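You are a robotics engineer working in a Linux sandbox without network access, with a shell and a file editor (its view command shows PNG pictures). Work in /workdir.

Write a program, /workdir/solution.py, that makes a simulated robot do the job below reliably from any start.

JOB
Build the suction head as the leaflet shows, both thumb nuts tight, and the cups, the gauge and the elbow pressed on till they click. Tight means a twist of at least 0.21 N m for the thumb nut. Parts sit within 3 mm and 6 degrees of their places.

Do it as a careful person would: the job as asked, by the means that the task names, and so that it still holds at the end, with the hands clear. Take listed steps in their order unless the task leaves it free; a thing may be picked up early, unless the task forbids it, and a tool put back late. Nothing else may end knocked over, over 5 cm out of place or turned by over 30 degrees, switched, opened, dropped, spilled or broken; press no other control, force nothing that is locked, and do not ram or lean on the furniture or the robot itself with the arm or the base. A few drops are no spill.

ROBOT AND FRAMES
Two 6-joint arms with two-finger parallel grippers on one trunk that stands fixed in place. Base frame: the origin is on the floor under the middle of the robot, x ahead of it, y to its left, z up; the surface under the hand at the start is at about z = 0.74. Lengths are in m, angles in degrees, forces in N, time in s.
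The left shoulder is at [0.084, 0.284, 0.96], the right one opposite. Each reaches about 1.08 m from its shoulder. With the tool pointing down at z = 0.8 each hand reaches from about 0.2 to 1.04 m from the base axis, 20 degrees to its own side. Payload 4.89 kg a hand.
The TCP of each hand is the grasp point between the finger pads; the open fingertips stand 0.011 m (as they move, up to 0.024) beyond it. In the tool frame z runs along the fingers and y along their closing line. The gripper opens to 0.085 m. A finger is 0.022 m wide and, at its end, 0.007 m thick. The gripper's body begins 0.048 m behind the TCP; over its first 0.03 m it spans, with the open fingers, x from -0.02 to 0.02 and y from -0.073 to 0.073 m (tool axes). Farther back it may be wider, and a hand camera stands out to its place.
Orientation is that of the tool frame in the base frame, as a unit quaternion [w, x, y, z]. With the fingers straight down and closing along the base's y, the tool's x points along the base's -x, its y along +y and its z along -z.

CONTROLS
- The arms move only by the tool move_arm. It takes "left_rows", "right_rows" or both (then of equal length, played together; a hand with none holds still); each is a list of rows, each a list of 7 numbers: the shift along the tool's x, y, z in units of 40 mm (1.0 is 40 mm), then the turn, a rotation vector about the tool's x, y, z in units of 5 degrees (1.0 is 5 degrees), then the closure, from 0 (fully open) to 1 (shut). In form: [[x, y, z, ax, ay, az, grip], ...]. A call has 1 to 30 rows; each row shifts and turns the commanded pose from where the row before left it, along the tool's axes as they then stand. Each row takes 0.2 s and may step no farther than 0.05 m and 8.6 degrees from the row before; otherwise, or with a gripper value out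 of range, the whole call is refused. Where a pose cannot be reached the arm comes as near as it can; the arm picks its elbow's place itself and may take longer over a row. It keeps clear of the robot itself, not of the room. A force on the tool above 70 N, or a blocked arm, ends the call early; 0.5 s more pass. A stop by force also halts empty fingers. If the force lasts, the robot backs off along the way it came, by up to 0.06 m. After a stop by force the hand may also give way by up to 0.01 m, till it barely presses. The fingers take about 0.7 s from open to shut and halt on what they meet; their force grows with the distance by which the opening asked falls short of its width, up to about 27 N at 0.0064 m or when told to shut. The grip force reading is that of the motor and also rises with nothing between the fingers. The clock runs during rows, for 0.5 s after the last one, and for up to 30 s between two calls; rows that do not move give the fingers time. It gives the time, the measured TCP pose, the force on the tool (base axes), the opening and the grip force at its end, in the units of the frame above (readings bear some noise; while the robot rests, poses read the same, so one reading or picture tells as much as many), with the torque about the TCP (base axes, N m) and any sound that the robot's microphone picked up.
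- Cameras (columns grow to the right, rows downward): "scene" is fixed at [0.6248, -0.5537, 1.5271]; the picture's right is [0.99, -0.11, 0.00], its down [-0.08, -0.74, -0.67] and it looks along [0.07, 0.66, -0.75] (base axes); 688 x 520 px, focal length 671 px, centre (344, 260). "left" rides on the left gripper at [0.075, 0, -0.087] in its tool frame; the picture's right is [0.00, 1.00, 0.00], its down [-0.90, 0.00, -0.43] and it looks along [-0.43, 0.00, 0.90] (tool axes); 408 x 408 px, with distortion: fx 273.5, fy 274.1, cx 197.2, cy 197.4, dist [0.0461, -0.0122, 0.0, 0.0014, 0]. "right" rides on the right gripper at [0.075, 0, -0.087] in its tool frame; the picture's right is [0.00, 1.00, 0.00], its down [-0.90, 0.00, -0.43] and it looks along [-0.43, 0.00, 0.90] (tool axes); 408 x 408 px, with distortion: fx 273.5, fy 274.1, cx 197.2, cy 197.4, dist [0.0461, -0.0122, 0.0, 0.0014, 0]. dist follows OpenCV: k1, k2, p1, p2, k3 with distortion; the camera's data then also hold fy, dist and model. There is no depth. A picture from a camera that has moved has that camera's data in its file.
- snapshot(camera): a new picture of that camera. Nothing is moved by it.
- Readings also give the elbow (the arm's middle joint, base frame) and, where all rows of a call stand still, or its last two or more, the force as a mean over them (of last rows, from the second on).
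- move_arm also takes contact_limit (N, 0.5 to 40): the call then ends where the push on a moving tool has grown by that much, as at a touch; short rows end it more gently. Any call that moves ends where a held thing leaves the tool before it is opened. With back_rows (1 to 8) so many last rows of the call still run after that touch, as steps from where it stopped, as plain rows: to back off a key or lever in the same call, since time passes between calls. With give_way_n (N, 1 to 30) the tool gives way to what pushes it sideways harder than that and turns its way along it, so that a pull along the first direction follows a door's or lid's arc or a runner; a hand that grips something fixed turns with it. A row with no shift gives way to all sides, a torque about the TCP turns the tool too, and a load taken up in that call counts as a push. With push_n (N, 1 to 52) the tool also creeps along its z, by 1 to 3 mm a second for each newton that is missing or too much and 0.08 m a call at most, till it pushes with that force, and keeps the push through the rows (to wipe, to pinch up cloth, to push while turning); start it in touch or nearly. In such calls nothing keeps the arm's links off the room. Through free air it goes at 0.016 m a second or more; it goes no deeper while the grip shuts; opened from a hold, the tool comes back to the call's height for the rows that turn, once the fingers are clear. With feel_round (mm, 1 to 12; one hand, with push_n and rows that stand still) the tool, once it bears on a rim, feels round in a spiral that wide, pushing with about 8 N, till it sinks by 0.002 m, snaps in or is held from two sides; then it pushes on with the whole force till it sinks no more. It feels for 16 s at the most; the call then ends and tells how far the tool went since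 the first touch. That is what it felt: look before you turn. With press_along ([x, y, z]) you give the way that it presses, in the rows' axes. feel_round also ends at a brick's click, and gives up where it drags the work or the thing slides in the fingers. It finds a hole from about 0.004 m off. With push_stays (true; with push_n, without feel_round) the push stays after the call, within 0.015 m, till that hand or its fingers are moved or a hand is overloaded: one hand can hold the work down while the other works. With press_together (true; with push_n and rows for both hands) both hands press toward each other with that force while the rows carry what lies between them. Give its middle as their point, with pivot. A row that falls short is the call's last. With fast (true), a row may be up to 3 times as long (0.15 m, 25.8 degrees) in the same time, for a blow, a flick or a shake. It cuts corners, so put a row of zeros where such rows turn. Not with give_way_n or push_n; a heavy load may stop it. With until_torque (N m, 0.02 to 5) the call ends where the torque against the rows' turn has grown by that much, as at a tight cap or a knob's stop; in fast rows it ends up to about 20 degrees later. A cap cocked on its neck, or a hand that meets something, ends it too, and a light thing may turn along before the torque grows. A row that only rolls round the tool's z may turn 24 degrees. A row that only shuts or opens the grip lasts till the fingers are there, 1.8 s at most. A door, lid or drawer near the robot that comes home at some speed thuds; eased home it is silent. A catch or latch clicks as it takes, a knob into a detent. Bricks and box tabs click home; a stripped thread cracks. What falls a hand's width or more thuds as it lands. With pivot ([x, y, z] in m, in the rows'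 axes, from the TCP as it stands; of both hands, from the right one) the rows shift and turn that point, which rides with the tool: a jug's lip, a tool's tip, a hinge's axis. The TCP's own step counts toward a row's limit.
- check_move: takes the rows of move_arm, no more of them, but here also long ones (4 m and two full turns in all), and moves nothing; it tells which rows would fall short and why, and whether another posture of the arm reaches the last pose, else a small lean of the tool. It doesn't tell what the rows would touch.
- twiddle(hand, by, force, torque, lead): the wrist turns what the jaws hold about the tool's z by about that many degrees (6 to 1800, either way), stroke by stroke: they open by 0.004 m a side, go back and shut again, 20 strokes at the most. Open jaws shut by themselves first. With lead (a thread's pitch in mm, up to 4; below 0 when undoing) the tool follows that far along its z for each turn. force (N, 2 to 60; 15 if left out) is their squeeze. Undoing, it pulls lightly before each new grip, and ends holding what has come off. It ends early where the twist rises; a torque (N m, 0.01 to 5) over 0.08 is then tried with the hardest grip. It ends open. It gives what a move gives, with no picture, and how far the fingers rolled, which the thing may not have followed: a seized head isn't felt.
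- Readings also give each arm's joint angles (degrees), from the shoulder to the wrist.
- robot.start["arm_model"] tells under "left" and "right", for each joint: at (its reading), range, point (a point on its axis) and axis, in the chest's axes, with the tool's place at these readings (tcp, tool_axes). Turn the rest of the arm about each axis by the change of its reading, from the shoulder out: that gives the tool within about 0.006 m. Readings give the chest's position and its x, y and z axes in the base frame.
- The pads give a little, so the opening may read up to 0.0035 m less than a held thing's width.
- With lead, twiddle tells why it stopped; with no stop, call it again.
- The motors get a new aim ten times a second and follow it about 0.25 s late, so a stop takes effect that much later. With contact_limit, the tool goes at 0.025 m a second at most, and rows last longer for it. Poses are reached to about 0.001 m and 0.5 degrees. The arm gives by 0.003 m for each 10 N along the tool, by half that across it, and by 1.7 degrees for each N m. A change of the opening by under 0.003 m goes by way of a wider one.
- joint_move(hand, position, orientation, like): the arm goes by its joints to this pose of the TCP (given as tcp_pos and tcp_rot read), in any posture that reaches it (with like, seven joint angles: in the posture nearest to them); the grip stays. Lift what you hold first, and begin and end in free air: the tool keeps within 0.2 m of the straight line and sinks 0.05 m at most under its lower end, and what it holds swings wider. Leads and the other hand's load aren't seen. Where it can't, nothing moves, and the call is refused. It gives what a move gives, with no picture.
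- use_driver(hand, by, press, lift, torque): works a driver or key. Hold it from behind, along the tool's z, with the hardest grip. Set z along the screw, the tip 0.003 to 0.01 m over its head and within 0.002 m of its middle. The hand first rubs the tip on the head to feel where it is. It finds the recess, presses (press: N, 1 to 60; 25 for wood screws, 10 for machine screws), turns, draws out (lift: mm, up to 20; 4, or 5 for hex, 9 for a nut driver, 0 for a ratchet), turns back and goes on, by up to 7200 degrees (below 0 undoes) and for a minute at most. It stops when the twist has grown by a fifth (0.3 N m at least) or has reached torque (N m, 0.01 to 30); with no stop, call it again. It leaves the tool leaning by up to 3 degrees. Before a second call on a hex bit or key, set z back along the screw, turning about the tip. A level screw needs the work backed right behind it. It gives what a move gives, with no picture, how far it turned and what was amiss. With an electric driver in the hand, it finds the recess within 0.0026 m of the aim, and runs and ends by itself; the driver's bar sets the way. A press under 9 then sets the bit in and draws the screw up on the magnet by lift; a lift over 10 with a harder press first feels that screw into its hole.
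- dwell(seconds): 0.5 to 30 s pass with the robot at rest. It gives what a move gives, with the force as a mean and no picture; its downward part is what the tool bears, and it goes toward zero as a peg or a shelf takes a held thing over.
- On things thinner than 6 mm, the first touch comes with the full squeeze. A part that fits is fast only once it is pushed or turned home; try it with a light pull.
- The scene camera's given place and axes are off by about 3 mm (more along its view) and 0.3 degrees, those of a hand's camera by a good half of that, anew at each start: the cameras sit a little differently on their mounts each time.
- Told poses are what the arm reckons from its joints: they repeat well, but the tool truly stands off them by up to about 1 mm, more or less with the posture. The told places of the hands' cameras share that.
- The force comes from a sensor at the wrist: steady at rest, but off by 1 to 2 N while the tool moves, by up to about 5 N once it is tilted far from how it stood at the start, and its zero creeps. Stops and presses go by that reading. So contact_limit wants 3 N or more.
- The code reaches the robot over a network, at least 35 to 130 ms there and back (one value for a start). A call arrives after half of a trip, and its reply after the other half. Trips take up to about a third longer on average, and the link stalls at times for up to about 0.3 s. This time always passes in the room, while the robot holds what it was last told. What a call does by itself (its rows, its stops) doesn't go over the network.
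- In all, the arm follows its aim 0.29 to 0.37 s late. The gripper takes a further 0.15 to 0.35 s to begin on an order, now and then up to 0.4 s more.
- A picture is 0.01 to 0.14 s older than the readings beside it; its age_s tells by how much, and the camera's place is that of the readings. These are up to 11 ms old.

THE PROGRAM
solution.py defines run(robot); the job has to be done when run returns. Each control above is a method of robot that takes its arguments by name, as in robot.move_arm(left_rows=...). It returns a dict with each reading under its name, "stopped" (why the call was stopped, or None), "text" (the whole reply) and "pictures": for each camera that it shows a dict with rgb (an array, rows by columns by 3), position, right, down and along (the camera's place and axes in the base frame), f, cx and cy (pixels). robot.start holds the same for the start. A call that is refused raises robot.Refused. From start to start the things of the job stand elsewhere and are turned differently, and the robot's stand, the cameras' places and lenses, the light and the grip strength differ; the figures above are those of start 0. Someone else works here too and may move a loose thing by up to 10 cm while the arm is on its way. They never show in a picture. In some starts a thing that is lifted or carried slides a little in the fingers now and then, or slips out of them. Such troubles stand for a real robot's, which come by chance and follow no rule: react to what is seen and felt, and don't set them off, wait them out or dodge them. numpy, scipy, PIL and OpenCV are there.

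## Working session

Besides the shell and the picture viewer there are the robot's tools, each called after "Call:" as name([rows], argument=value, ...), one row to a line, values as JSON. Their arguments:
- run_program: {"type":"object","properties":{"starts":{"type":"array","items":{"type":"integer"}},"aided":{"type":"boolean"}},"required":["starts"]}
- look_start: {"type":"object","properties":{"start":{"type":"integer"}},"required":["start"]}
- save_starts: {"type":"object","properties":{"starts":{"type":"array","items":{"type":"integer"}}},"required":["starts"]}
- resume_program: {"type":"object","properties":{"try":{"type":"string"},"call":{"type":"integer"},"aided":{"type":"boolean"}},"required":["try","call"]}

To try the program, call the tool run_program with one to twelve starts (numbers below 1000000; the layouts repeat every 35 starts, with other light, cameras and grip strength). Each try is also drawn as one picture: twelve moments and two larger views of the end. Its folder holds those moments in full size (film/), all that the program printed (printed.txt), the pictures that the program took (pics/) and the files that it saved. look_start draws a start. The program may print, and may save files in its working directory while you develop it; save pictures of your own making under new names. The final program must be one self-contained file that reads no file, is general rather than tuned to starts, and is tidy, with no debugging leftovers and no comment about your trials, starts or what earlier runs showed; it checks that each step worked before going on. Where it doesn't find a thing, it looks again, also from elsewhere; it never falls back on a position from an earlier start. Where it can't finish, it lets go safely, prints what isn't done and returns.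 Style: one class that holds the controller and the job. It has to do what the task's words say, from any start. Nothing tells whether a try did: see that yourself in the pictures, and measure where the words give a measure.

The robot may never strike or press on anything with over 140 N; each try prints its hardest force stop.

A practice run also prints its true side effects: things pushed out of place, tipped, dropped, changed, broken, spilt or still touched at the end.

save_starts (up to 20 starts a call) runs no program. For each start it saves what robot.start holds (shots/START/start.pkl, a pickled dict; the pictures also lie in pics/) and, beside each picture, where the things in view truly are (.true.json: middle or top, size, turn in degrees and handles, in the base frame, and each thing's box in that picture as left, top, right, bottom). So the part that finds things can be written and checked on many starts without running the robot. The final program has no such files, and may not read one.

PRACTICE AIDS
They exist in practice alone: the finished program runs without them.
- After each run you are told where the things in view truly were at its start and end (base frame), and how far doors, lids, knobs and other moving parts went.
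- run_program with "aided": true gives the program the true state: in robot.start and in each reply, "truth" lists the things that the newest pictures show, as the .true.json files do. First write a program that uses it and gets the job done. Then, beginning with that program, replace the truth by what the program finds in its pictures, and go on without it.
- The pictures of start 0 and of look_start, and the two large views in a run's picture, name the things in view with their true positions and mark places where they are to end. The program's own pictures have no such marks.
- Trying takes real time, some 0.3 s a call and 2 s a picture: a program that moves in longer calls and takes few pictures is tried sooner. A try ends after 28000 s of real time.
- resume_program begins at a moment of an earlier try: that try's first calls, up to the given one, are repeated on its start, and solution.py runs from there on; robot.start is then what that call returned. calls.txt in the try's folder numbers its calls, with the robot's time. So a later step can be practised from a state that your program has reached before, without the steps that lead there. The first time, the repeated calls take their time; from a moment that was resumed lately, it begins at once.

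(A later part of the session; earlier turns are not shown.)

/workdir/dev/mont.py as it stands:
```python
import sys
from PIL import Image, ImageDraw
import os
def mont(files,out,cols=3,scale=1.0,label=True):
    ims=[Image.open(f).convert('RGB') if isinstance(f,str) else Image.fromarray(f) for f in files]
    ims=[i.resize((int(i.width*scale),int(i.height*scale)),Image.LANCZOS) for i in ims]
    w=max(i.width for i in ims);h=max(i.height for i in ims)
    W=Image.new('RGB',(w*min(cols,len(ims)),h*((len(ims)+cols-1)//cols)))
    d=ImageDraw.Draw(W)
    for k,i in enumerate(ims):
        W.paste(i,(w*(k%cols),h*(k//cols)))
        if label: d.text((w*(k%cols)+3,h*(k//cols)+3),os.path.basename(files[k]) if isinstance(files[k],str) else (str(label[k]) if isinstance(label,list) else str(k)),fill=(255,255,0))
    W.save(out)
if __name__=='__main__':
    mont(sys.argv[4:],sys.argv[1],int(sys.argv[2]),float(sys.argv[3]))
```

Call:
run_program(starts=[35,38,39,41,43,44,45,52,53,55,56,59])

```text
start 35: the program ran to its end; ended at 1017 s after 603 calls; force stops 0; side effects: none; picture: runs/018_start35/film.png
truly, at the start (base frame, m): vacuum manifold middle [0.792, 0.132, 0.774], turned -86.0 degrees; brass stem middle [0.712, 0.378, 0.783], turned -92.0 degrees; nylon sleeve middle [0.704, 0.178, 0.752], turned 164.0 degrees; brass stem middle [0.71, 0.318, 0.783], turned -92.0 degrees; nylon sleeve middle [0.704, -0.017, 0.752], turned -142.0 degrees; brass stem middle [0.772, 0.376, 0.783], turned -92.0 degrees; nylon sleeve middle [0.641, -0.019, 0.752], turned 151.0 degrees; brass stem middle [0.77, 0.316, 0.783], turned -92.0 degrees; nylon sleeve middle [0.641, -0.185, 0.748], turned -91.0 degrees; clamp bar middle [0.92, 0.135, 0.757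], turned -102.0 degrees; suction cup middle [0.653, 0.043, 0.752], turned -137.0 degrees; suction cup middle [0.944, -0.038, 0.752], turned 107.0 degrees; suction cup middle [0.803, -0.208, 0.76], turned 47.0 degrees; suction cup middle [0.884, -0.044, 0.752], turned -39.0 degrees; thumb nut middle [0.96, -0.184, 0.747], turned -1.0 degrees; thumb nut middle [0.864, -0.168, 0.752], turned -114.0 degrees
truly, at the end (base frame, m): vacuum manifold middle [0.791, 0.131, 0.774], turned -87.0 degrees; brass stem middle [0.817, 0.066, 0.784], turned -118.0 degrees; nylon sleeve middle [0.81, 0.199, 0.778], turned 166.0 degrees; brass stem middle [0.813, 0.155, 0.784], turned -105.0 degrees; nylon sleeve middle [0.813, 0.154, 0.778], turned -125.0 degrees; brass stem middle [0.814, 0.11, 0.784], turned -119.0 degrees; nylon sleeve middle [0.815, 0.11, 0.778], turned 166.0 degrees; brass stem middle [0.81, 0.199, 0.784], turned -103.0 degrees; nylon sleeve middle [0.817, 0.066, 0.778], turned -86.0 degrees; clamp bar middle [0.814, 0.133, 0.793], turned -87.0 degrees; suction cup middle [0.81, 0.199, 0.824], turned -118.0 degrees; suction cup middle [0.814, 0.11, 0.824], turned 100.0 degrees; suction cup middle [0.817, 0.066, 0.824], turned 95.0 degrees; suction cup middle [0.813, 0.155, 0.824], turned -81.0 degrees; thumb nut middle [0.82, 0.017, 0.803], turned -2.0 degrees; thumb nut middle [0.807, 0.248, 0.803], turned -121.0 degrees

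start 38: the program ran to its end; ended at 1122 s after 776 calls; force stops 0; side effects: none; picture: runs/018_start38/film.png
truly, at the start (base frame, m): vacuum manifold middle [0.711, 0.112, 0.774], turned 10.0 degrees; brass stem middle [0.657, 0.308, 0.783], turned -62.0 degrees; nylon sleeve middle [0.955, -0.292, 0.752], turned -145.0 degrees; brass stem middle [0.685, 0.255, 0.783], turned -62.0 degrees; nylon sleeve middle [0.689, -0.282, 0.76], turned -179.0 degrees; brass stem middle [0.71, 0.336, 0.783], turned -62.0 degrees; nylon sleeve middle [0.933, -0.156, 0.752], turned 15.0 degrees; brass stem middle [0.738, 0.283, 0.783], turned -62.0 degrees; nylon sleeve middle [0.885, 0.177, 0.752], turned 156.0 degrees; clamp bar middle [0.893, 0.021, 0.757], turned -91.0 degrees; suction cup middle [0.683, -0.006, 0.752], turned 20.0 degrees; suction cup middle [0.605, -0.277, 0.752], turned 115.0 degrees; suction cup middle [0.604, -0.093, 0.752], turned -39.0 degrees; suction cup middle [0.617, -0.149, 0.752], turned 45.0 degrees; thumb nut middle [0.59, -0.157, 0.747], turned -12.0 degrees; thumb nut middle [0.97, -0.22, 0.747], turned 78.0 degrees
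truly, at the end (base frame, m): vacuum manifold middle [0.71, 0.113, 0.774], turned 10.0 degrees; brass stem middle [0.728, 0.138, 0.784], turned -83.0 degrees; nylon sleeve middle [0.771, 0.145, 0.778], turned -110.0 degrees; brass stem middle [0.771, 0.145, 0.784], turned -82.0 degrees; brass stem middle [0.684, 0.131, 0.784], turned -68.0 degrees; clamp bar middle [0.707, 0.134, 0.793], turned -170.0 degrees; suction cup middle [0.771, 0.145, 0.824], turned 154.0 degrees; suction cup middle [0.684, 0.131, 0.824], turned -13.0 degrees; suction cup middle [0.728, 0.138, 0.824], turned -168.0 degrees; thumb nut middle [0.82, 0.154, 0.803], turned 114.0 degrees; vacuum gauge middle [0.67, 0.084, 0.768], turned -45.0 degrees; air elbow middle [0.758, 0.092, 0.766], turned 10.0 degrees

start 39: the program ran to its end; ended at 1017 s after 672 calls; force stops 0; side effects: none; picture: runs/018_start39/film.png
truly, at the start (base frame, m): vacuum manifold middle [0.821, -0.065, 0.774], turned -75.0 degrees; brass stem middle [0.826, 0.212, 0.783], turned -76.0 degrees; nylon sleeve middle [0.942, -0.431, 0.752], turned 148.0 degrees; brass stem middle [0.841, 0.154, 0.783], turned -76.0 degrees; nylon sleeve middle [0.688, -0.054, 0.752], turned 47.0 degrees; brass stem middle [0.884, 0.227, 0.783], turned -76.0 degrees; nylon sleeve middle [0.633, -0.118, 0.752], turned -50.0 degrees; brass stem middle [0.899, 0.169, 0.783], turned -76.0 degrees; nylon sleeve middle [0.677, -0.256, 0.752], turned -139.0 degrees; clamp bar middle [0.971, -0.126, 0.757], turned -90.0 degrees; suction cup middle [0.727, -0.552, 0.752], turned -111.0 degrees; suction cup middle [0.666, -0.355, 0.752], turned -39.0 degrees; suction cup middle [0.843, -0.251, 0.752], turned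 101.0 degrees; suction cup middle [1.035, -0.343, 0.752], turned -90.0 degrees; thumb nut middle [0.831, -0.347, 0.755], turned 13.0 degrees; thumb nut middle [0.787, -0.429, 0.755], turned 41.0 degrees
truly, at the end (base frame, m): vacuum manifold middle [0.821, -0.065, 0.774], turned -75.0 degrees; brass stem middle [0.848, -0.081, 0.784], turned -76.0 degrees; brass stem middle [0.825, 0.005, 0.784], turned -91.0 degrees; brass stem middle [0.859, -0.123, 0.784], turned -60.0 degrees; brass stem middle [0.837, -0.038, 0.784], turned -76.0 degrees; clamp bar middle [0.842, -0.059, 0.793], turned -75.0 degrees; suction cup middle [0.727, -0.552, 0.752], turned -111.0 degrees; suction cup middle [0.666, -0.355, 0.752], turned -39.0 degrees; suction cup middle [0.843, -0.251, 0.752], turned 101.0 degrees; suction cup middle [1.035, -0.343, 0.752], turned -90.0 degrees; thumb nut middle [0.812, 0.053, 0.803], turned 21.0 degrees; thumb nut middle [0.787, -0.429, 0.755], turned 41.0 degrees; vacuum gauge middle [0.676, 0.17, 0.76], turned -7.0 degrees; air elbow middle [0.965, 0.072, 0.747], turned -68.0 degrees
Trying again: no nut is where it can be taken.
Trying again: stopped in row 6 (left hand): the arm was blocked (forearm on something outside); the commanded pose is now the measured one.
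Trying again: no nut is where it can be taken.
Trying again: no nut is where it can be taken.
Trying again: stopped in row 6 (left hand): the arm was blocked (forearm on something outside); the commanded pose is now the measured one.
Trying again: no nut is where it can be taken.
Trying again: no nut is where it can be taken.
Trying again: stopped in row 6 (left hand): the arm was blocked (forearm on something outside); the commanded pose is now the measured one.
Trying again: no nut is where it can be taken.
Trying again: no nut is where it can be taken.
Trying again: stopped in row 6 (left hand): the arm was blocked (forearm on something outside); the commanded pose is now the measured one.
Trying again: no nut is where it can be taken.
Trying again: no nut is where it can be taken.
Trying again: stopped in row 6 (left hand): the arm was blocked (forearm on something outside); the commanded pose is now the measured one.
Trying again: no nut is where it can be taken.
Trying again: no nut is where it can be taken.
Trying again: stopped in row 6 (left hand): the arm was blocked (forearm on something outside); the commanded pose is now the measured one.
Not done: nut, cup, cup, cup, cup, gauge, elbow

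start 41: the program ran to its end; ended at 902 s after 522 calls; force stops 0; side effects: none; picture: runs/018_start41/film.png
truly, at the start (base frame, m): vacuum manifold middle [0.653, 0.004, 0.774], turned -90.0 degrees; brass stem middle [0.572, 0.289, 0.783], turned -96.0 degrees; nylon sleeve middle [0.73, 0.013, 0.752], turned -66.0 degrees; brass stem middle [0.566, 0.23, 0.783], turned -96.0 degrees; nylon sleeve middle [0.85, -0.136, 0.752], turned 15.0 degrees; brass stem middle [0.632, 0.283, 0.783], turned -96.0 degrees; nylon sleeve middle [0.798, -0.258, 0.752], turned 17.0 degrees; brass stem middle [0.625, 0.223, 0.783], turned -96.0 degrees; nylon sleeve middle [0.728, -0.467, 0.752], turned 105.0 degrees; clamp bar middle [0.81, 0.038, 0.757], turned -95.0 degrees; suction cup middle [0.708, -0.164, 0.752], turned 73.0 degrees; suction cup middle [0.58, -0.344, 0.76], turned -41.0 degrees; suction cup middle [0.607, -0.164, 0.752], turned -83.0 degrees; suction cup middle [0.901, -0.244, 0.752], turned -4.0 degrees; thumb nut middle [0.749, -0.246, 0.755], turned -145.0 degrees; thumb nut middle [0.715, -0.391, 0.751], turned 147.0 degrees
truly, at the end (base frame, m): vacuum manifold middle [0.653, 0.004, 0.774], turned -90.0 degrees; brass stem middle [0.675, -0.063, 0.784], turned -95.0 degrees; nylon sleeve middle [0.675, 0.069, 0.778], turned -50.0 degrees; brass stem middle [0.675, 0.026, 0.784], turned -95.0 degrees; nylon sleeve middle [0.675, 0.026, 0.778], turned 31.0 degrees; brass stem middle [0.675, -0.018, 0.784], turned -144.0 degrees; nylon sleeve middle [0.676, -0.019, 0.778], turned 44.0 degrees; brass stem middle [0.675, 0.069, 0.784], turned -110.0 degrees; nylon sleeve middle [0.676, -0.063, 0.778], turned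 149.0 degrees; clamp bar middle [0.674, 0.004, 0.793], turned -90.0 degrees; suction cup middle [0.58, -0.344, 0.76], turned -41.0 degrees; suction cup middle [0.607, -0.164, 0.752], turned -83.0 degrees; thumb nut middle [0.749, -0.246, 0.755], turned -145.0 degrees; thumb nut middle [0.715, -0.391, 0.751], turned 147.0 degrees; vacuum gauge middle [0.975, 0.279, 0.76], turned 47.0 degrees
Trying again: the bar slipped out of the fingers.
Trying again: the bar is not on its seat.
Trying again: no nut is where it can be taken.
Trying again: no nut is where it can be taken.
Trying again: no nut is where it can be taken.
Trying again: no nut is where it can be taken.
Trying again: no nut is where it can be taken.
Trying again: no nut is where it can be taken.
Trying again: no nut is where it can be taken.
Trying again: no nut is where it can be taken.
Trying again: no nut is where it can be taken.
Trying again: no nut is where it can be taken.
Trying again: no nut is where it can be taken.
Not done: nut, nut, cup, cup, cup, cup, gauge, elbow

start 43: the program ran to its end; ended at 1331 s after 896 calls; force stops 0; side effects: none; picture: runs/018_start43/film.png
truly, at the start (base frame, m): vacuum manifold middle [0.894, 0.072, 0.774], turned -94.0 degrees; brass stem middle [0.812, 0.473, 0.783], turned -120.0 degrees; nylon sleeve middle [0.958, -0.249, 0.76], turned 147.0 degrees; brass stem middle [0.782, 0.421, 0.783], turned -120.0 degrees; nylon sleeve middle [0.73, -0.23, 0.752], turned -41.0 degrees; brass stem middle [0.864, 0.443, 0.783], turned -120.0 degrees; nylon sleeve middle [0.796, -0.008, 0.752], turned -133.0 degrees; brass stem middle [0.834, 0.391, 0.783], turned -120.0 degrees; nylon sleeve middle [1.036, -0.042, 0.752], turned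 171.0 degrees; clamp bar middle [0.985, 0.1, 0.757], turned -90.0 degrees; suction cup middle [0.735, 0.12, 0.752], turned 79.0 degrees; suction cup middle [0.724, 0.009, 0.752], turned -58.0 degrees; suction cup middle [0.713, -0.077, 0.752], turned 72.0 degrees; suction cup middle [0.889, -0.223, 0.76], turned 173.0 degrees; thumb nut middle [0.904, -0.11, 0.756], turned 87.0 degrees; thumb nut middle [0.804, -0.315, 0.747], turned -94.0 degrees
truly, at the end (base frame, m): vacuum manifold middle [0.895, 0.071, 0.774], turned -94.0 degrees; brass stem middle [0.912, 0.004, 0.784], turned -169.0 degrees; nylon sleeve middle [0.915, 0.048, 0.778], turned -157.0 degrees; brass stem middle [0.915, 0.048, 0.784], turned -157.0 degrees; nylon sleeve middle [0.911, 0.004, 0.778], turned -27.0 degrees; brass stem middle [0.918, 0.092, 0.784], turned -94.0 degrees; nylon sleeve middle [0.922, 0.136, 0.778], turned -133.0 degrees; brass stem middle [0.922, 0.136, 0.784], turned -140.0 degrees; nylon sleeve middle [0.918, 0.091, 0.778], turned 144.0 degrees; clamp bar middle [0.917, 0.07, 0.793], turned -94.0 degrees; suction cup middle [0.922, 0.136, 0.824], turned 91.0 degrees; suction cup middle [0.918, 0.092, 0.824], turned -155.0 degrees; suction cup middle [0.915, 0.048, 0.824], turned 68.0 degrees; suction cup middle [0.912, 0.004, 0.824], turned -132.0 degrees; thumb nut middle [0.925, 0.185, 0.803], turned 86.0 degrees; thumb nut middle [0.909, -0.046, 0.803], turned -103.0 degrees
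Trying again: the stem slipped out of the fingers.
Trying again: the stem is not on its seat.
Trying again: the hand has no room to turn the nut.

start 44: the program ran to its end; ended at 1181 s after 683 calls; force stops 0; side effects: none; picture: runs/018_start44/film.png
truly, at the start (base frame, m): vacuum manifold middle [0.784, -0.099, 0.774], turned -85.0 degrees; brass stem middle [0.732, 0.174, 0.783], turned -91.0 degrees; nylon sleeve middle [0.9, -0.427, 0.76], turned -87.0 degrees; brass stem middle [0.731, 0.114, 0.783], turned -91.0 degrees; nylon sleeve middle [0.665, -0.323, 0.752], turned 172.0 degrees; brass stem middle [0.792, 0.174, 0.783], turned -91.0 degrees; nylon sleeve middle [1.018, 0.013, 0.752], turned -31.0 degrees; brass stem middle [0.791, 0.114, 0.783], turned -91.0 degrees; nylon sleeve middle [0.656, -0.125, 0.752], turned -109.0 degrees; clamp bar middle [0.935, -0.104, 0.757], turned -80.0 degrees; suction cup middle [0.98, -0.365, 0.752], turned 103.0 degrees; suction cup middle [0.872, -0.263, 0.752], turned -97.0 degrees; suction cup middle [0.896, -0.514, 0.752], turned -136.0 degrees; suction cup middle [0.655, -0.281, 0.752], turned -101.0 degrees; thumb nut middle [0.949, -0.27, 0.747], turned 131.0 degrees; thumb nut middle [0.79, -0.309, 0.755], turned -2.0 degrees
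truly, at the end (base frame, m): vacuum manifold middle [0.784, -0.1, 0.774], turned -85.0 degrees; brass stem middle [0.811, -0.164, 0.784], turned -148.0 degrees; brass stem middle [0.803, -0.076, 0.784], turned -70.0 degrees; nylon sleeve middle [0.807, -0.12, 0.778], turned 162.0 degrees; brass stem middle [0.807, -0.12, 0.784], turned -116.0 degrees; brass stem middle [0.799, -0.032, 0.784], turned -102.0 degrees; nylon sleeve middle [0.8, -0.032, 0.778], turned -86.0 degrees; clamp bar middle [0.805, -0.098, 0.793], turned -85.0 degrees; suction cup middle [0.807, -0.12, 0.824], turned 112.0 degrees; suction cup middle [0.799, -0.032, 0.824], turned -78.0 degrees; suction cup middle [0.811, -0.164, 0.824], turned 121.0 degrees; suction cup middle [0.803, -0.076, 0.824], turned -96.0 degrees; thumb nut middle [0.795, 0.018, 0.803], turned 131.0 degrees; thumb nut middle [0.816, -0.213, 0.803], turned -19.0 degrees; vacuum gauge middle [0.758, -0.058, 0.768], turned 167.0 degrees; air elbow middle [0.759, -0.146, 0.766], turned -85.0 degrees
Trying again: the sleeve has been moved.
Trying again: no sleeve is where it can be taken.
Trying again: stopped in row 4 (left hand): the arm was blocked; the commanded pose is now the measured one.
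Trying again: no nut is where it can be taken.

start 45: the program ran to its end; ended at 1111 s after 642 calls; force stops 0; side effects: none; picture: runs/018_start45/film.png
truly, at the start (base frame, m): vacuum manifold middle [0.848, 0.085, 0.774], turned -98.0 degrees; brass stem middle [0.8, 0.34, 0.783], turned -90.0 degrees; nylon sleeve middle [1.006, -0.378, 0.752], turned 122.0 degrees; brass stem middle [0.8, 0.28, 0.783], turned -90.0 degrees; nylon sleeve middle [0.757, -0.065, 0.752], turned 34.0 degrees; brass stem middle [0.86, 0.34, 0.783], turned -90.0 degrees; nylon sleeve middle [0.945, -0.299, 0.76], turned 47.0 degrees; brass stem middle [0.86, 0.28, 0.783], turned -90.0 degrees; nylon sleeve middle [0.976, -0.1, 0.752], turned 7.0 degrees; clamp bar middle [0.972, 0.079, 0.757], turned -91.0 degrees; suction cup middle [0.703, -0.084, 0.752], turned 130.0 degrees; suction cup middle [0.857, -0.384, 0.752], turned 71.0 degrees; suction cup middle [0.737, 0.014, 0.752], turned 129.0 degrees; suction cup middle [0.784, -0.393, 0.752], turned 115.0 degrees; thumb nut middle [0.716, -0.242, 0.747], turned -25.0 degrees; thumb nut middle [0.807, -0.095, 0.747], turned -38.0 degrees
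truly, at the end (base frame, m): vacuum manifold middle [0.847, 0.085, 0.774], turned -98.0 degrees; brass stem middle [0.86, 0.017, 0.784], turned -113.0 degrees; nylon sleeve middle [0.86, 0.016, 0.778], turned 158.0 degrees; brass stem middle [0.872, 0.104, 0.784], turned -98.0 degrees; nylon sleeve middle [0.879, 0.147, 0.778], turned 42.0 degrees; brass stem middle [0.866, 0.061, 0.784], turned -113.0 degrees; nylon sleeve middle [0.866, 0.061, 0.778], turned 161.0 degrees; brass stem middle [0.878, 0.147, 0.784], turned -97.0 degrees; nylon sleeve middle [0.872, 0.103, 0.778], turned -44.0 degrees; clamp bar middle [0.869, 0.082, 0.793], turned -98.0 degrees; suction cup middle [0.872, 0.104, 0.824], turned 107.0 degrees; suction cup middle [0.86, 0.017, 0.824], turned 122.0 degrees; suction cup middle [0.878, 0.147, 0.824], turned 135.0 degrees; suction cup middle [0.866, 0.061, 0.824], turned -165.0 degrees; thumb nut middle [0.852, -0.033, 0.803], turned -26.0 degrees; thumb nut middle [0.885, 0.197, 0.803], turned -45.0 degrees
Trying again: the sleeve slipped out of the fingers.
Trying again: the sleeve is not on its seat.
Trying again: no cup is where it can be taken.

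start 52: the program ran to its end; ended at 891 s after 534 calls; force stops 0; side effects: none; picture: runs/018_start52/film.png
truly, at the start (base frame, m): vacuum manifold middle [0.585, 0.08, 0.774], turned 78.0 degrees; brass stem middle [0.624, 0.325, 0.783], turned -88.0 degrees; nylon sleeve middle [0.796, -0.11, 0.752], turned 142.0 degrees; brass stem middle [0.627, 0.266, 0.783], turned -88.0 degrees; nylon sleeve middle [0.727, 0.093, 0.752], turned -95.0 degrees; brass stem middle [0.684, 0.328, 0.783], turned -88.0 degrees; nylon sleeve middle [0.665, -0.101, 0.752], turned 133.0 degrees; brass stem middle [0.687, 0.268, 0.783], turned -88.0 degrees; nylon sleeve middle [0.705, 0.019, 0.752], turned -141.0 degrees; clamp bar middle [0.837, 0.055, 0.757], turned -86.0 degrees; suction cup middle [0.836, -0.187, 0.752], turned 113.0 degrees; suction cup middle [0.843, -0.241, 0.752], turned -22.0 degrees; suction cup middle [0.772, -0.391, 0.752], turned 89.0 degrees; suction cup middle [0.558, -0.234, 0.752], turned 160.0 degrees; thumb nut middle [0.724, -0.041, 0.747], turned -33.0 degrees; thumb nut middle [0.774, -0.313, 0.752], turned -137.0 degrees
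truly, at the end (base frame, m): vacuum manifold middle [0.581, 0.08, 0.774], turned 79.0 degrees; brass stem middle [0.564, 0.106, 0.784], turned -128.0 degrees; brass stem middle [0.547, 0.019, 0.784], turned -98.0 degrees; brass stem middle [0.572, 0.149, 0.784], turned -113.0 degrees; brass stem middle [0.555, 0.063, 0.784], turned -130.0 degrees; clamp bar middle [0.56, 0.084, 0.793], turned -101.0 degrees; suction cup middle [0.555, 0.063, 0.824], turned 133.0 degrees; suction cup middle [0.564, 0.106, 0.824], turned 12.0 degrees; suction cup middle [0.572, 0.149, 0.824], turned 139.0 degrees; suction cup middle [0.547, 0.019, 0.824], turned 178.0 degrees; thumb nut middle [0.538, -0.03, 0.803], turned -53.0 degrees; thumb nut middle [0.581, 0.198, 0.803], turned -90.0 degrees; vacuum gauge middle [0.595, 0.033, 0.768], turned -178.0 degrees; air elbow middle [0.618, 0.118, 0.766], turned 79.0 degrees

start 53: the program ran to its end; ended at 1192 s after 709 calls; force stops 0; side effects: none; picture: runs/018_start53/film.png
truly, at the start (base frame, m): vacuum manifold middle [0.834, -0.041, 0.774], turned -92.0 degrees; brass stem middle [0.71, 0.228, 0.783], turned -89.0 degrees; nylon sleeve middle [0.969, -0.251, 0.752], turned 47.0 degrees; brass stem middle [0.711, 0.168, 0.783], turned -89.0 degrees; nylon sleeve middle [0.928, -0.34, 0.748], turned 93.0 degrees; brass stem middle [0.77, 0.229, 0.783], turned -89.0 degrees; nylon sleeve middle [0.758, -0.062, 0.752], turned -43.0 degrees; brass stem middle [0.771, 0.169, 0.783], turned -89.0 degrees; nylon sleeve middle [0.927, -0.224, 0.752], turned 61.0 degrees; clamp bar middle [0.966, -0.042, 0.757], turned -94.0 degrees; suction cup middle [0.808, -0.451, 0.752], turned 53.0 degrees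; suction cup middle [1.038, -0.378, 0.752], turned -66.0 degrees; suction cup middle [0.715, -0.214, 0.752], turned 58.0 degrees; suction cup middle [0.659, -0.467, 0.752], turned -130.0 degrees; thumb nut middle [0.656, -0.289, 0.747], turned -87.0 degrees; thumb nut middle [0.727, -0.118, 0.747], turned -32.0 degrees
truly, at the end (base frame, m): vacuum manifold middle [0.833, -0.041, 0.774], turned -92.0 degrees; brass stem middle [0.852, -0.108, 0.784], turned -92.0 degrees; brass stem middle [0.855, -0.02, 0.784], turned -77.0 degrees; clamp bar middle [0.855, -0.042, 0.793], turned -92.0 degrees; suction cup middle [0.854, -0.064, 0.824], turned 81.0 degrees; suction cup middle [0.855, -0.02, 0.824], turned -170.0 degrees; suction cup middle [0.858, 0.024, 0.824], turned 70.0 degrees; suction cup middle [0.852, -0.108, 0.824], turned -106.0 degrees; thumb nut middle [0.85, -0.158, 0.803], turned -98.0 degrees; thumb nut middle [0.86, 0.074, 0.803], turned -41.0 degrees; vacuum gauge middle [0.813, 0.004, 0.768], turned 156.0 degrees; air elbow middle [0.802, -0.084, 0.766], turned -92.0 degrees
Trying again: the sleeve has been moved.
Trying again: no sleeve is where it can be taken.
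Trying again: the cup is not on its seat.
Trying again: no elbow is where it can be taken.

start 55: the program ran to its end; ended at 932 s after 573 calls; force stops 0; side effects: none; picture: runs/018_start55/film.png
truly, at the start (base frame, m): vacuum manifold middle [0.656, 0.006, 0.774], turned -11.0 degrees; brass stem middle [0.654, 0.358, 0.783], turned -121.0 degrees; nylon sleeve middle [0.634, -0.118, 0.752], turned 75.0 degrees; brass stem middle [0.623, 0.306, 0.783], turned -121.0 degrees; nylon sleeve middle [0.736, -0.291, 0.76], turned 69.0 degrees; brass stem middle [0.706, 0.327, 0.783], turned -121.0 degrees; nylon sleeve middle [0.916, -0.116, 0.752], turned -63.0 degrees; brass stem middle [0.675, 0.276, 0.783], turned -121.0 degrees; nylon sleeve middle [0.663, -0.3, 0.76], turned 81.0 degrees; clamp bar middle [0.846, 0.047, 0.757], turned -89.0 degrees; suction cup middle [0.781, -0.096, 0.752], turned 21.0 degrees; suction cup middle [0.683, -0.105, 0.752], turned -4.0 degrees; suction cup middle [0.51, -0.271, 0.752], turned -129.0 degrees; suction cup middle [0.676, -0.213, 0.76], turned 134.0 degrees; thumb nut middle [0.835, -0.295, 0.747], turned 84.0 degrees; thumb nut middle [0.844, -0.412, 0.747], turned 54.0 degrees
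truly, at the end (base frame, m): vacuum manifold middle [0.656, 0.005, 0.774], turned -11.0 degrees; brass stem middle [0.725, 0.013, 0.784], turned -146.0 degrees; nylon sleeve middle [0.596, 0.04, 0.778], turned 91.0 degrees; brass stem middle [0.638, 0.03, 0.784], turned -161.0 degrees; nylon sleeve middle [0.682, 0.023, 0.778], turned 106.0 degrees; brass stem middle [0.682, 0.022, 0.784], turned -147.0 degrees; nylon sleeve middle [0.638, 0.03, 0.778], turned -42.0 degrees; brass stem middle [0.596, 0.04, 0.784], turned -146.0 degrees; nylon sleeve middle [0.725, 0.014, 0.778], turned 115.0 degrees; clamp bar middle [0.659, 0.026, 0.793], turned -11.0 degrees; suction cup middle [0.638, 0.03, 0.824], turned 25.0 degrees; suction cup middle [0.596, 0.04, 0.824], turned 5.0 degrees; suction cup middle [0.725, 0.013, 0.824], turned -20.0 degrees; suction cup middle [0.682, 0.022, 0.824], turned 153.0 degrees; thumb nut middle [0.546, 0.049, 0.803], turned 95.0 degrees; thumb nut middle [0.774, 0.004, 0.803], turned 66.0 degrees

start 56: the program ran to its end; ended at 890 s after 522 calls; force stops 0; side effects: none; picture: runs/018_start56/film.png
truly, at the start (base frame, m): vacuum manifold middle [0.724, 0.068, 0.774], turned -97.0 degrees; brass stem middle [0.703, 0.349, 0.783], turned -87.0 degrees; nylon sleeve middle [0.924, -0.17, 0.752], turned 129.0 degrees; brass stem middle [0.706, 0.289, 0.783], turned -87.0 degrees; nylon sleeve middle [0.672, -0.114, 0.752], turned -52.0 degrees; brass stem middle [0.763, 0.352, 0.783], turned -87.0 degrees; nylon sleeve middle [0.845, -0.282, 0.752], turned 13.0 degrees; brass stem middle [0.766, 0.292, 0.783], turned -87.0 degrees; nylon sleeve middle [0.925, 0.126, 0.752], turned 99.0 degrees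; clamp bar middle [0.831, 0.002, 0.757], turned -95.0 degrees; suction cup middle [0.633, -0.205, 0.76], turned 4.0 degrees; suction cup middle [0.577, -0.022, 0.752], turned -55.0 degrees; suction cup middle [0.55, 0.063, 0.752], turned 71.0 degrees; suction cup middle [0.548, -0.147, 0.752], turned -7.0 degrees; thumb nut middle [0.585, -0.093, 0.747], turned -101.0 degrees; thumb nut middle [0.858, -0.364, 0.747], turned 29.0 degrees
truly, at the end (base frame, m): vacuum manifold middle [0.724, 0.068, 0.774], turned -97.0 degrees; brass stem middle [0.743, 0.043, 0.784], turned -108.0 degrees; nylon sleeve middle [0.743, 0.043, 0.778], turned 149.0 degrees; brass stem middle [0.748, 0.087, 0.784], turned -111.0 degrees; nylon sleeve middle [0.748, 0.087, 0.778], turned -33.0 degrees; brass stem middle [0.737, 0.0, 0.784], turned -108.0 degrees; nylon sleeve middle [0.738, 0.001, 0.778], turned 37.0 degrees; brass stem middle [0.754, 0.131, 0.784], turned -95.0 degrees; nylon sleeve middle [0.754, 0.131, 0.778], turned 77.0 degrees; clamp bar middle [0.745, 0.066, 0.793], turned -98.0 degrees; suction cup middle [0.743, 0.043, 0.824], turned 26.0 degrees; suction cup middle [0.748, 0.087, 0.824], turned -78.0 degrees; suction cup middle [0.754, 0.131, 0.824], turned 63.0 degrees; suction cup middle [0.737, 0.0, 0.824], turned 31.0 degrees; thumb nut middle [0.761, 0.181, 0.803], turned -99.0 degrees; thumb nut middle [0.73, -0.05, 0.803], turned 30.0 degrees

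start 59: the program ran to its end; ended at 674 s after 372 calls; force stops 0; side effects: none; picture: runs/018_start59/film.png
truly, at the start (base frame, m): vacuum manifold middle [0.678, 0.067, 0.774], turned -86.0 degrees; brass stem middle [0.646, 0.374, 0.783], turned -79.0 degrees; nylon sleeve middle [0.855, -0.114, 0.752], turned -105.0 degrees; brass stem middle [0.657, 0.315, 0.783], turned -79.0 degrees; nylon sleeve middle [0.569, 0.061, 0.752], turned -178.0 degrees; brass stem middle [0.705, 0.385, 0.783], turned -79.0 degrees; nylon sleeve middle [0.596, 0.024, 0.752], turned 11.0 degrees; brass stem middle [0.716, 0.326, 0.783], turned -79.0 degrees; nylon sleeve middle [0.821, -0.104, 0.752], turned 178.0 degrees; clamp bar middle [0.806, 0.12, 0.757], turned -82.0 degrees; suction cup middle [0.806, -0.205, 0.752], turned 15.0 degrees; suction cup middle [0.523, -0.309, 0.752], turned 159.0 degrees; suction cup middle [0.588, -0.306, 0.752], turned 158.0 degrees; suction cup middle [0.523, -0.084, 0.752], turned 125.0 degrees; thumb nut middle [0.853, -0.161, 0.747], turned -51.0 degrees; thumb nut middle [0.782, -0.054, 0.747], turned -165.0 degrees
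truly, at the end (base frame, m): vacuum manifold middle [0.678, 0.067, 0.774], turned -86.0 degrees; brass stem middle [0.649, 0.415, 0.758], turned 71.0 degrees; nylon sleeve middle [0.855, -0.114, 0.752], turned -105.0 degrees; brass stem middle [0.695, 0.134, 0.784], turned -90.0 degrees; nylon sleeve middle [0.569, 0.061, 0.752], turned -178.0 degrees; brass stem middle [0.701, 0.046, 0.784], turned -107.0 degrees; nylon sleeve middle [0.596, 0.024, 0.752], turned 11.0 degrees; brass stem middle [0.699, 0.09, 0.784], turned -109.0 degrees; nylon sleeve middle [0.821, -0.104, 0.752], turned 178.0 degrees; clamp bar middle [0.806, 0.12, 0.757], turned -82.0 degrees; suction cup middle [0.806, -0.205, 0.752], turned 15.0 degrees; suction cup middle [0.523, -0.309, 0.752], turned 159.0 degrees; suction cup middle [0.588, -0.306, 0.752], turned 158.0 degrees; suction cup middle [0.523, -0.084, 0.752], turned 125.0 degrees; thumb nut middle [0.853, -0.161, 0.747], turned -51.0 degrees; thumb nut middle [0.782, -0.054, 0.747], turned -165.0 degrees
Trying again: the stem slipped out of the fingers.
Trying again: the stem is not on its seat.
Trying again: no stem is where it can be taken.
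Trying again: no stem is where it can be taken.
Trying again: no stem is where it can be taken.
Trying again: no stem is where it can be taken.
Trying again: no stem is where it can be taken.
Trying again: no stem is where it can be taken.
Trying again: no stem is where it can be taken.
Trying again: no stem is where it can be taken.
Trying again: no stem is where it can be taken.
Trying again: stopped in row 1 (left hand): the held thing left the tool; the commanded pose is now the measured one.
Trying again: no stem is where it can be taken.
Not done: stem, sleeve, sleeve, sleeve, sleeve, bar, nut, nut, cup, cup, cup, cup, gauge, elbow
```

```bash
cd /workdir && python dev/sum.py 018
```

```text
018_start35 last: 16elbow | [603 t1017 r960] END
     0stem inspect v23+2 stem 0.48 [ 0.2 -0.1 -1.6] @57 
     4sleeve inspect v48+1 sleeve 0.44 [-0.2 -0.3 -2.1] @134 
     16elbow feel @581 
018_start38 last: 16elbow | [776 t1122 r1062] END
     0stem inspect v23+2 stem 0.44 [-0.   0.  -0.9] @56 
     15gauge feel @720 
018_start39 last: 10nut | [672 t1017 r1105] END
     4sleeve inspect v47+1 sleeve 0.58 [ 0.2  0.1 -2.5] @130 
     6sleeve inspect v59+1 sleeve 0.60 [-0.4 -0.6 -2.2] @171 
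     9nut no nut is where it can be taken @214/v74 x4
     9nut stopped in row 6 (left hand): the arm was blocked (forearm on somethin @233/v84 x2
     10nut no nut is where it can be taken @436/v164 x7
     10nut stopped in row 6 (left hand): the arm was blocked (forearm on somethin @455/v174 x4
018_start41 last: 9nut | [522 t902 r1054] END
     8bar the bar slipped out of the fingers @205/v70 
     8bar inspect v82+3 bar None None @232 
     8bar the bar is not on its seat @232/v85 
     9nut no nut is where it can be taken @258/v93 x11
018_start43 last: 16elbow | [896 t1331 r1330] END
     3stem the stem slipped out of the fingers @103/v40 
     3stem inspect v52+3 stem None None @130 
     3stem the stem is not on its seat @130/v55 
     5sleeve inspect v76+1 sleeve 0.58 [-0.6 -0.5 -2.1] @210 
     10nut the hand has no room to turn the nut @550/v146 
     10nut lift held @561 
     11cup feel @744 
     12cup feel @776 
     15gauge feel @838 
018_start44 last: 16elbow | [683 t1181 r1139] END
     0stem feel @50 
     0stem inspect v23+2 stem 0.36 [-0.4  0.3 -1.3] @56 
     4sleeve the sleeve has been moved @124/v46 
     4sleeve no sleeve is where it can be taken @130/v48 
     4sleeve stopped in row 4 (left hand): the arm was blocked; the commanded pose  @143/v54 
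     8bar feel @280 
     9nut no nut is where it can be taken @288/v102 
     13cup feel @534 
     14cup feel @582 
     14cup inspect v175+1 cup 0.64 [-0.2  0.1 -2.3] @586 
018_start45 last: 16elbow | [642 t1111 r1117] END
     1stem inspect v29+2 stem 0.56 [-0.2  0.1 -0.8] @73 
     6sleeve the sleeve slipped out of the fingers @182/v63 
     6sleeve inspect v75+3 sleeve None None @209 
     6sleeve the sleeve is not on its seat @209/v78 
     7sleeve inspect v89+1 sleeve 0.68 [ 0.8 -0.3 -2.3] @252 
     13cup no cup is where it can be taken @505/v140 
     15gauge feel @599 
018_start52 last: 16elbow | [534 t890 r854] END
     15gauge feel @474 
018_start53 last: 16elbow | [709 t1192 r1114] END
     0stem inspect v23+2 stem 0.45 [-0.   0.  -0.7] @57 
     4sleeve the sleeve has been moved @130/v46 
     4sleeve no sleeve is where it can be taken @136/v48 
     4sleeve inspect v65+1 sleeve 0.65 [-0.1  0.1 -2.4] @179 
     12cup inspect v138+3 cup None None @507 
     12cup the cup is not on its seat @507/v141 
     16elbow no elbow is where it can be taken @628/v181 
     16elbow feel @702 
018_start55 last: 16elbow | [573 t932 r903] END
     2stem inspect v35+1 stem 0.57 [ 0.1 -0.1 -2.3] @91 
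     3stem inspect v41+1 stem 0.56 [-0.   0.  -2.3] @110 
     4sleeve inspect v47+1 sleeve 0.68 [ 0.1 -0.1 -2.5] @130 
     7sleeve inspect v65+1 sleeve 0.68 [ 0.1 -0.2  2.1] @191 
018_start56 last: 16elbow | [522 t890 r909] END
     0stem inspect v23+2 stem 0.41 [ 0.2 -0.1 -1.4] @54 
     6sleeve inspect v60+1 sleeve 0.72 [ 0.3 -0.3 -2.4] @172 
     15gauge inspect v130+1 gauge 0.51 [0.  0.3 2.5] @469 
018_start59 last: 3stem | [372 t674 r938] END
     1stem inspect v29+1 stem 0.54 [ 0.2 -0.2 -2.3] @73 
     2stem the stem slipped out of the fingers @84/v34 
     2stem inspect v46+3 stem None None @111 
     2stem the stem is not on its seat @111/v49 
     3stem no stem is where it can be taken @137/v57 x10
     3stem stopped in row 1 (left hand): the held thing left the tool; the comman @363/v178 
```

```bash
cd /workdir && grep -n -A22 "STEP 9 " runs/018_start39/log.txt | cut -c1-330; echo; grep -n -A14 "STEP 9 " runs/018_start41/log.txt | cut -c1-330
```

```text
107:[210 t327 r394] == STEP 9 nut
108-[214 t331 r399]  examine v74 right None None new: []
109-[214 t331 r399] TROUBLE v74 pres0.30 RuntimeError: no nut is where it can be taken ['install', 'advance', 'fetch']
110-[233 t352 r415] TROUBLE v84 pres0.30 RuntimeError: stopped in row 6 (left hand): the arm was blocked (forearm on something outside); the commanded pose is now the measured one ['install', 'advance', 'survey', 'sweep', 'play']
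111-[254 t369 r490] SURVEY v96 nut:0.72 nut:0.69 cup:0.68 cup:0.68 cup:0.63 gauge:0.52 elbow:0.46/90 cup:0.25 manifold(1.00 [ 0.821  -0.0652  0.7745] tilt0)
112-[259 t397 r502]  examine v98 right None None new: []
113-[259 t397 r502] TROUBLE v98 pres0.30 RuntimeError: no nut is where it can be taken ['install', 'advance', 'fetch']
114-[280 t418 r555] SURVEY v110 nut:0.70 cup:0.66 cup:0.64 cup:0.61 nut:0.52 gauge:0.51 elbow:0.48/90 cup:0.38 manifold(1.00 [ 0.8209 -0.0649  0.7745] tilt0)
115-[286 t445 r567]  examine v112 right None None new: []
116-[286 t445 r567] TROUBLE v112 pres0.30 RuntimeError: no nut is where it can be taken ['install', 'advance', 'fetch']
117-[305 t465 r582] TROUBLE v122 pres0.30 RuntimeError: stopped in row 6 (left hand): the arm was blocked (forearm on something outside); the commanded pose is now the measured one ['install', 'advance', 'survey', 'sweep', 'play']
118-[326 t483 r629] SURVEY v134 nut:0.67 cup:0.62 nut:0.61 cup:0.59 cup:0.58 gauge:0.50 elbow:0.44/90 cup:0.23/56 manifold(1.00 [ 0.8212 -0.0653  0.7745] tilt0)
119-[331 t510 r639]  examine v136 right None None new: []
120-[331 t510 r639] TROUBLE v136 pres0.30 RuntimeError: no nut is where it can be taken ['install', 'advance', 'fetch']
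121-[352 t530 r689] SURVEY v148 nut:0.72 cup:0.68 cup:0.67 cup:0.59 nut:0.54 gauge:0.52 elbow:0.44/90 gauge:0.40/54 cup:0.38 manifold(1.00 [ 0.8212 -0.0652  0.7745] tilt0)
122-[357 t556 r701]  examine v150 right nut(0.21 [ 0.8306 -0.3468  0.7555] tilt0) [-0.   0.1  0. ] new: []
123-[357 t556 r702]  move right cost 0.21 lean 5->5 open 0.042 to seat
124-[362 t564 r707]   hold v151 d [-0.17  0.05 -0.01] [-0.  0. -0.] sup 0.72 gap 27.2
125-[362 t564 r707]   picked pres 0.70 [-0.6  0.6 -0.3]
126-[365 t570 r712]   hold v152 d [-0.   -0.06  0.01] [ 0.  0. -0.] sup 0.63 gap 27.2
127-[365 t570 r713]   refit v152 manifold [-0.1  -0.06] -0.09 sup 0.71
128-[367 t572 r714]   lined [-0.31  0.37 18.08] [-0.21  0.2   0.18]
129-[368 t574 r716]   lowered [-0.26  0.2   7.18] [-0.1, -0.6, 0.9] stop

118:[254 t431 r534] == STEP 9 nut
119-[258 t436 r539]  examine v93 right None None new: []
120-[258 t436 r539] TROUBLE v93 pres0.47 RuntimeError: no nut is where it can be taken ['install', 'advance', 'fetch']
121-[279 t456 r600] SURVEY v105 cup:0.69 cup:0.68 cup:0.64 nut:0.60 cup:0.58 nut:0.52/34 elbow:0.51/90 gauge:0.50 manifold(1.00 [0.6525 0.0031 0.7745] tilt0)
122-[284 t486 r615]  examine v107 right None None new: []
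123-[284 t486 r615] TROUBLE v107 pres0.47 RuntimeError: no nut is where it can be taken ['install', 'advance', 'fetch']
124-[305 t507 r648] SURVEY v119 cup:0.72 cup:0.67 cup:0.64 gauge:0.61 cup:0.60 elbow:0.56/90 nut:0.52/35 nut:0.52 manifold(1.00 [0.6525 0.0033 0.7745] tilt0)
125-[311 t531 r658]  examine v121 right None None new: []
126-[311 t531 r658] TROUBLE v121 pres0.47 RuntimeError: no nut is where it can be taken ['install', 'advance', 'fetch']
127-[332 t553 r721] SURVEY v133 cup:0.64 gauge:0.62 cup:0.62 cup:0.58 cup:0.57/7 nut:0.52/35 nut:0.50 elbow:0.50/90 sleeve:0.40/90 manifold(1.00 [0.6525 0.0033 0.7745] tilt0)
128-[337 t586 r734]  examine v135 right None None new: []
129-[337 t586 r734] TROUBLE v135 pres0.47 RuntimeError: no nut is where it can be taken ['install', 'advance', 'fetch']
130-[358 t607 r782] SURVEY v147 cup:0.69 cup:0.68 cup:0.67 nut:0.59 cup:0.56 nut:0.54/36 elbow:0.51/90 gauge:0.51 manifold(1.00 [0.6526 0.0033 0.7745] tilt0)
131-[363 t635 r793]  examine v149 right None None new: []
132-[363 t635 r793] TROUBLE v149 pres0.47 RuntimeError: no nut is where it can be taken ['install', 'advance', 'fetch']
```

```bash
cd /workdir && cat dev/lib.py dev/show.py
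```

```text
import sys, glob, pickle, time
sys.path.insert(0,'/workdir/dev')
from mont import mont
for _f in sorted(glob.glob('/workdir/src/*.py')): 
    pass
exec(compile(''.join(open(f).read() for f in sorted(glob.glob('/workdir/src/*.py'))),'allsrc','exec'))
np.set_printoptions(legacy="1.25",precision=4,suppress=True,linewidth=160)
def rdpose(rd,h):
    q=rd[h+'_tcp_rot']; return np.array(rd[h+'_tcp_pos'],float),Rotation.from_quat([q[1],q[2],q[3],q[0]]).as_matrix()
NOM=(np.array([0.075,0,-0.0873]),np.array([[0,1,0],[-0.9024,0,-0.4309],[-0.4309,0,0.9024]]).T)
def shotview(s):
    v=make_view(s['pic'])
    if s['cam']!='scene':
        v.tool=rdpose(s['rd'],s['cam']); v.gap=s['rd'][s['cam']+'_finger_gap']
        v.eye,v.axes=chain(v.tool,NOM)
        v=knowing(v,[Record(kind='hand',model=hand_shape(round(v.gap/MM)),pose=v.tool)])
    v.colours=colours(v)
    return v
def overlay(v,items,size=400,half=None,gamma=1.0,centre=None):
    """zoomed crop round first item with edges drawn"""
    px=project(v,carry(items[0][1],items[0][0].corners)); c=(px.min(0)+px.max(0))/2 if centre is None else centre
    half=half or np.ptp(px,axis=0).max()/2+10
    k=size/(2*half); M=np.array([[k,0,size/2-k*c[0]],[0,k,size/2-k*c[1]]])
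    im=255*(v.rgb/255)**gamma
    im=np.ascontiguousarray(cv2.warpAffine(im,M,(size,size),flags=cv2.INTER_CUBIC).clip(0,255).astype(np.uint8))
    for (m,p),col in zip(items,itertools.cycle([(255,0,255),(255,255,0),(0,255,255)])):
        for q in visible_edges(v,m,p)[1]:
            cv2.circle(im,tuple(((q*k+M[:,2])*16).astype(int)),12,col,-1,cv2.LINE_AA,4)
    return im
import zlib
def load_views(run):
    f=open(f'/workdir/runs/{run}/views.pkl','rb'); out=[]
    while True:
        try: out.append(pickle.load(f))
        except Exception: return out
def mkview(s,mounts=None):
    rgb=np.frombuffer(zlib.decompress(s['rgb']),np.uint8).reshape(s['shape']); L=s['lens']
    v=make_view(dict(rgb=rgb,right=X,down=Y,along=Z,position=X,f=L[0,0],fy=L[1,1],cx=L[0,2],cy=L[1,2],dist=s['dist']))
    v.hand,v.tool,v.colours=s['cam'],s['tool'],colours(v); v.eye,v.axes=chain(v.tool,(mounts or s['state']['mounts'])[s['cam']])
    return knowing(v,[Record(kind='hand',model=hand_shape(round(s['gap']/MM)),pose=v.tool)])
def mkthings(st):
    out=[]
    for kind,pose,seat,merit in st['things']:
        t=thing_at(kind,pose); t.seat=seat; t.merit=merit; out.append(t)
    return out
def full(s,size=612,extra=(),half=204,centre=None,gamma=1.0,draw=True):
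    v=mkview(s); T=mkthings(s['state']); h=s['state']['held']
    items=[(t.model,t.pose) for t in T if t.kind!='leaflet']+list(extra) or [(SHAPES['nut'],(Z*0,EYE))]
    if h and s['cam']==s['state']['hand']: items.append((SHAPES[h['kind']],chain(v.tool,h['hold'])))
    c=np.array([203.5,203.5]) if centre is None else np.array(centre,float) if len(centre)==2 else project(v,np.array(centre))
    if not draw: v.depth[:]=0
    return overlay(v,items,size,half,gamma,c)
"""python dev/show.py [half=N size=N c=(u,v) draw=0] run:view ..."""
exec(open('/workdir/dev/lib.py').read())
o=dict(half=204,size=500,c=None,draw=1,gamma=1.0,cols=3); ims=[]; lab=[]; C={}
for a in sys.argv[1:]:
    if '=' in a: k,v=a.split('='); o[k]=eval(v); continue
    r,ns=a.split(':'); S=C.setdefault(r,None) or load_views(r); C[r]=S
    for n in ns.split(','): ims.append(full(S[int(n)],o['size'],half=o['half'],centre=o['c'],gamma=o['gamma'],draw=o['draw'])); lab.append(f'{r}:{n}')
mont(ims,'/workdir/v/a.png',o['cols'],1,lab)
```

```bash
cd /workdir && OMP_NUM_THREADS=1 python dev/show.py size=420 draw=0 018_start39:72,73 018_start41:91,92 018_start44:100,101
```

```text
(no output)
```

View /workdir/v/a.png

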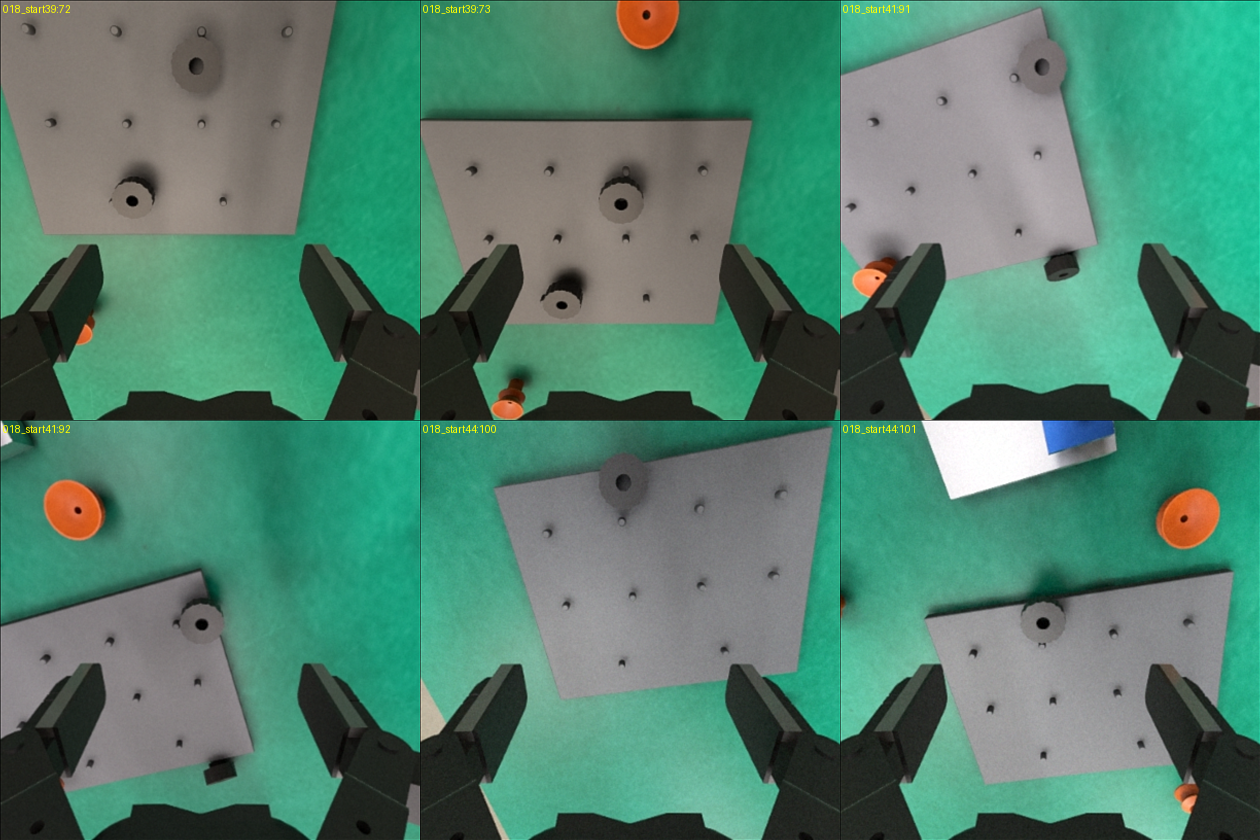

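```bash
cd /workdir && ls runs/018_start39 runs/018_start39/film; sed -n 215,236p runs/018_start39/calls.txt | cut -c1-260; sed -n 131,146p runs/018_start44/calls.txt | cut -c1-260; grep TROUBLE runs/018_start44/log.txt | cut -c1-300
```

```text
runs/018_start39:
calls.txt
film
film.png
log.txt
pics
printed.txt
solution.py
state0.pkl
state1.pkl
state10.pkl
state2.pkl
state3.pkl
state4.pkl
state5.pkl
state6.pkl
state7.pkl
state8.pkl
state9.pkl
views.pkl

runs/018_start39/film:
00_0s.png
01_31s.png
02_93s.png
03_118s.png
04_173s.png
05_217s.png
06_305s.png
07_392s.png
08_581s.png
09_718s.png
10_946s.png
11_1017s.png
215 332.9 s move_arm
216 334.6 s move_arm
217 336.5 s move_arm
218 339.8 s move_arm
219 339.9 s snapshot
220 340.0 s snapshot
221 342.0 s move_arm
222 342.1 s snapshot
223 342.2 s snapshot
224 344.3 s move_arm
225 344.4 s snapshot
226 344.6 s snapshot
227 346.8 s move_arm
228 346.9 s snapshot
229 347.0 s snapshot
230 349.1 s move_arm
231 349.1 s snapshot
232 349.3 s snapshot
233 351.9 s move_arm
234 352.8 s move_arm
235 353.7 s move_arm
236 354.6 s move_arm
131 235.1 s move_arm
132 236.8 s move_arm
133 238.6 s move_arm
134 243.2 s move_arm
135 243.3 s snapshot
136 243.4 s snapshot
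137 245.4 s move_arm
138 245.6 s snapshot
139 245.7 s snapshot
140 247.7 s move_arm
141 247.8 s snapshot
142 247.9 s snapshot
143 249.3 s move_arm
144 250.2 s move_arm
145 251.2 s move_arm
146 252.1 s move_arm
[124 t226 r300] TROUBLE v46 pres0.00 RuntimeError: the sleeve has been moved ['install', 'advance', 'fetch', 'pick']
[130 t234 r304] TROUBLE v48 pres0.00 RuntimeError: no sleeve is where it can be taken ['install', 'advance', 'fetch']
[143 t249 r313] TROUBLE v54 pres0.00 RuntimeError: stopped in row 4 (left hand): the arm was blocked; the commanded pose is now the measured one ['install', 'advance', 'survey', 'sweep', 'play']
[288 t492 r548] TROUBLE v102 pres0.30 RuntimeError: no nut is where it can be taken ['install', 'advance', 'fetch']
```

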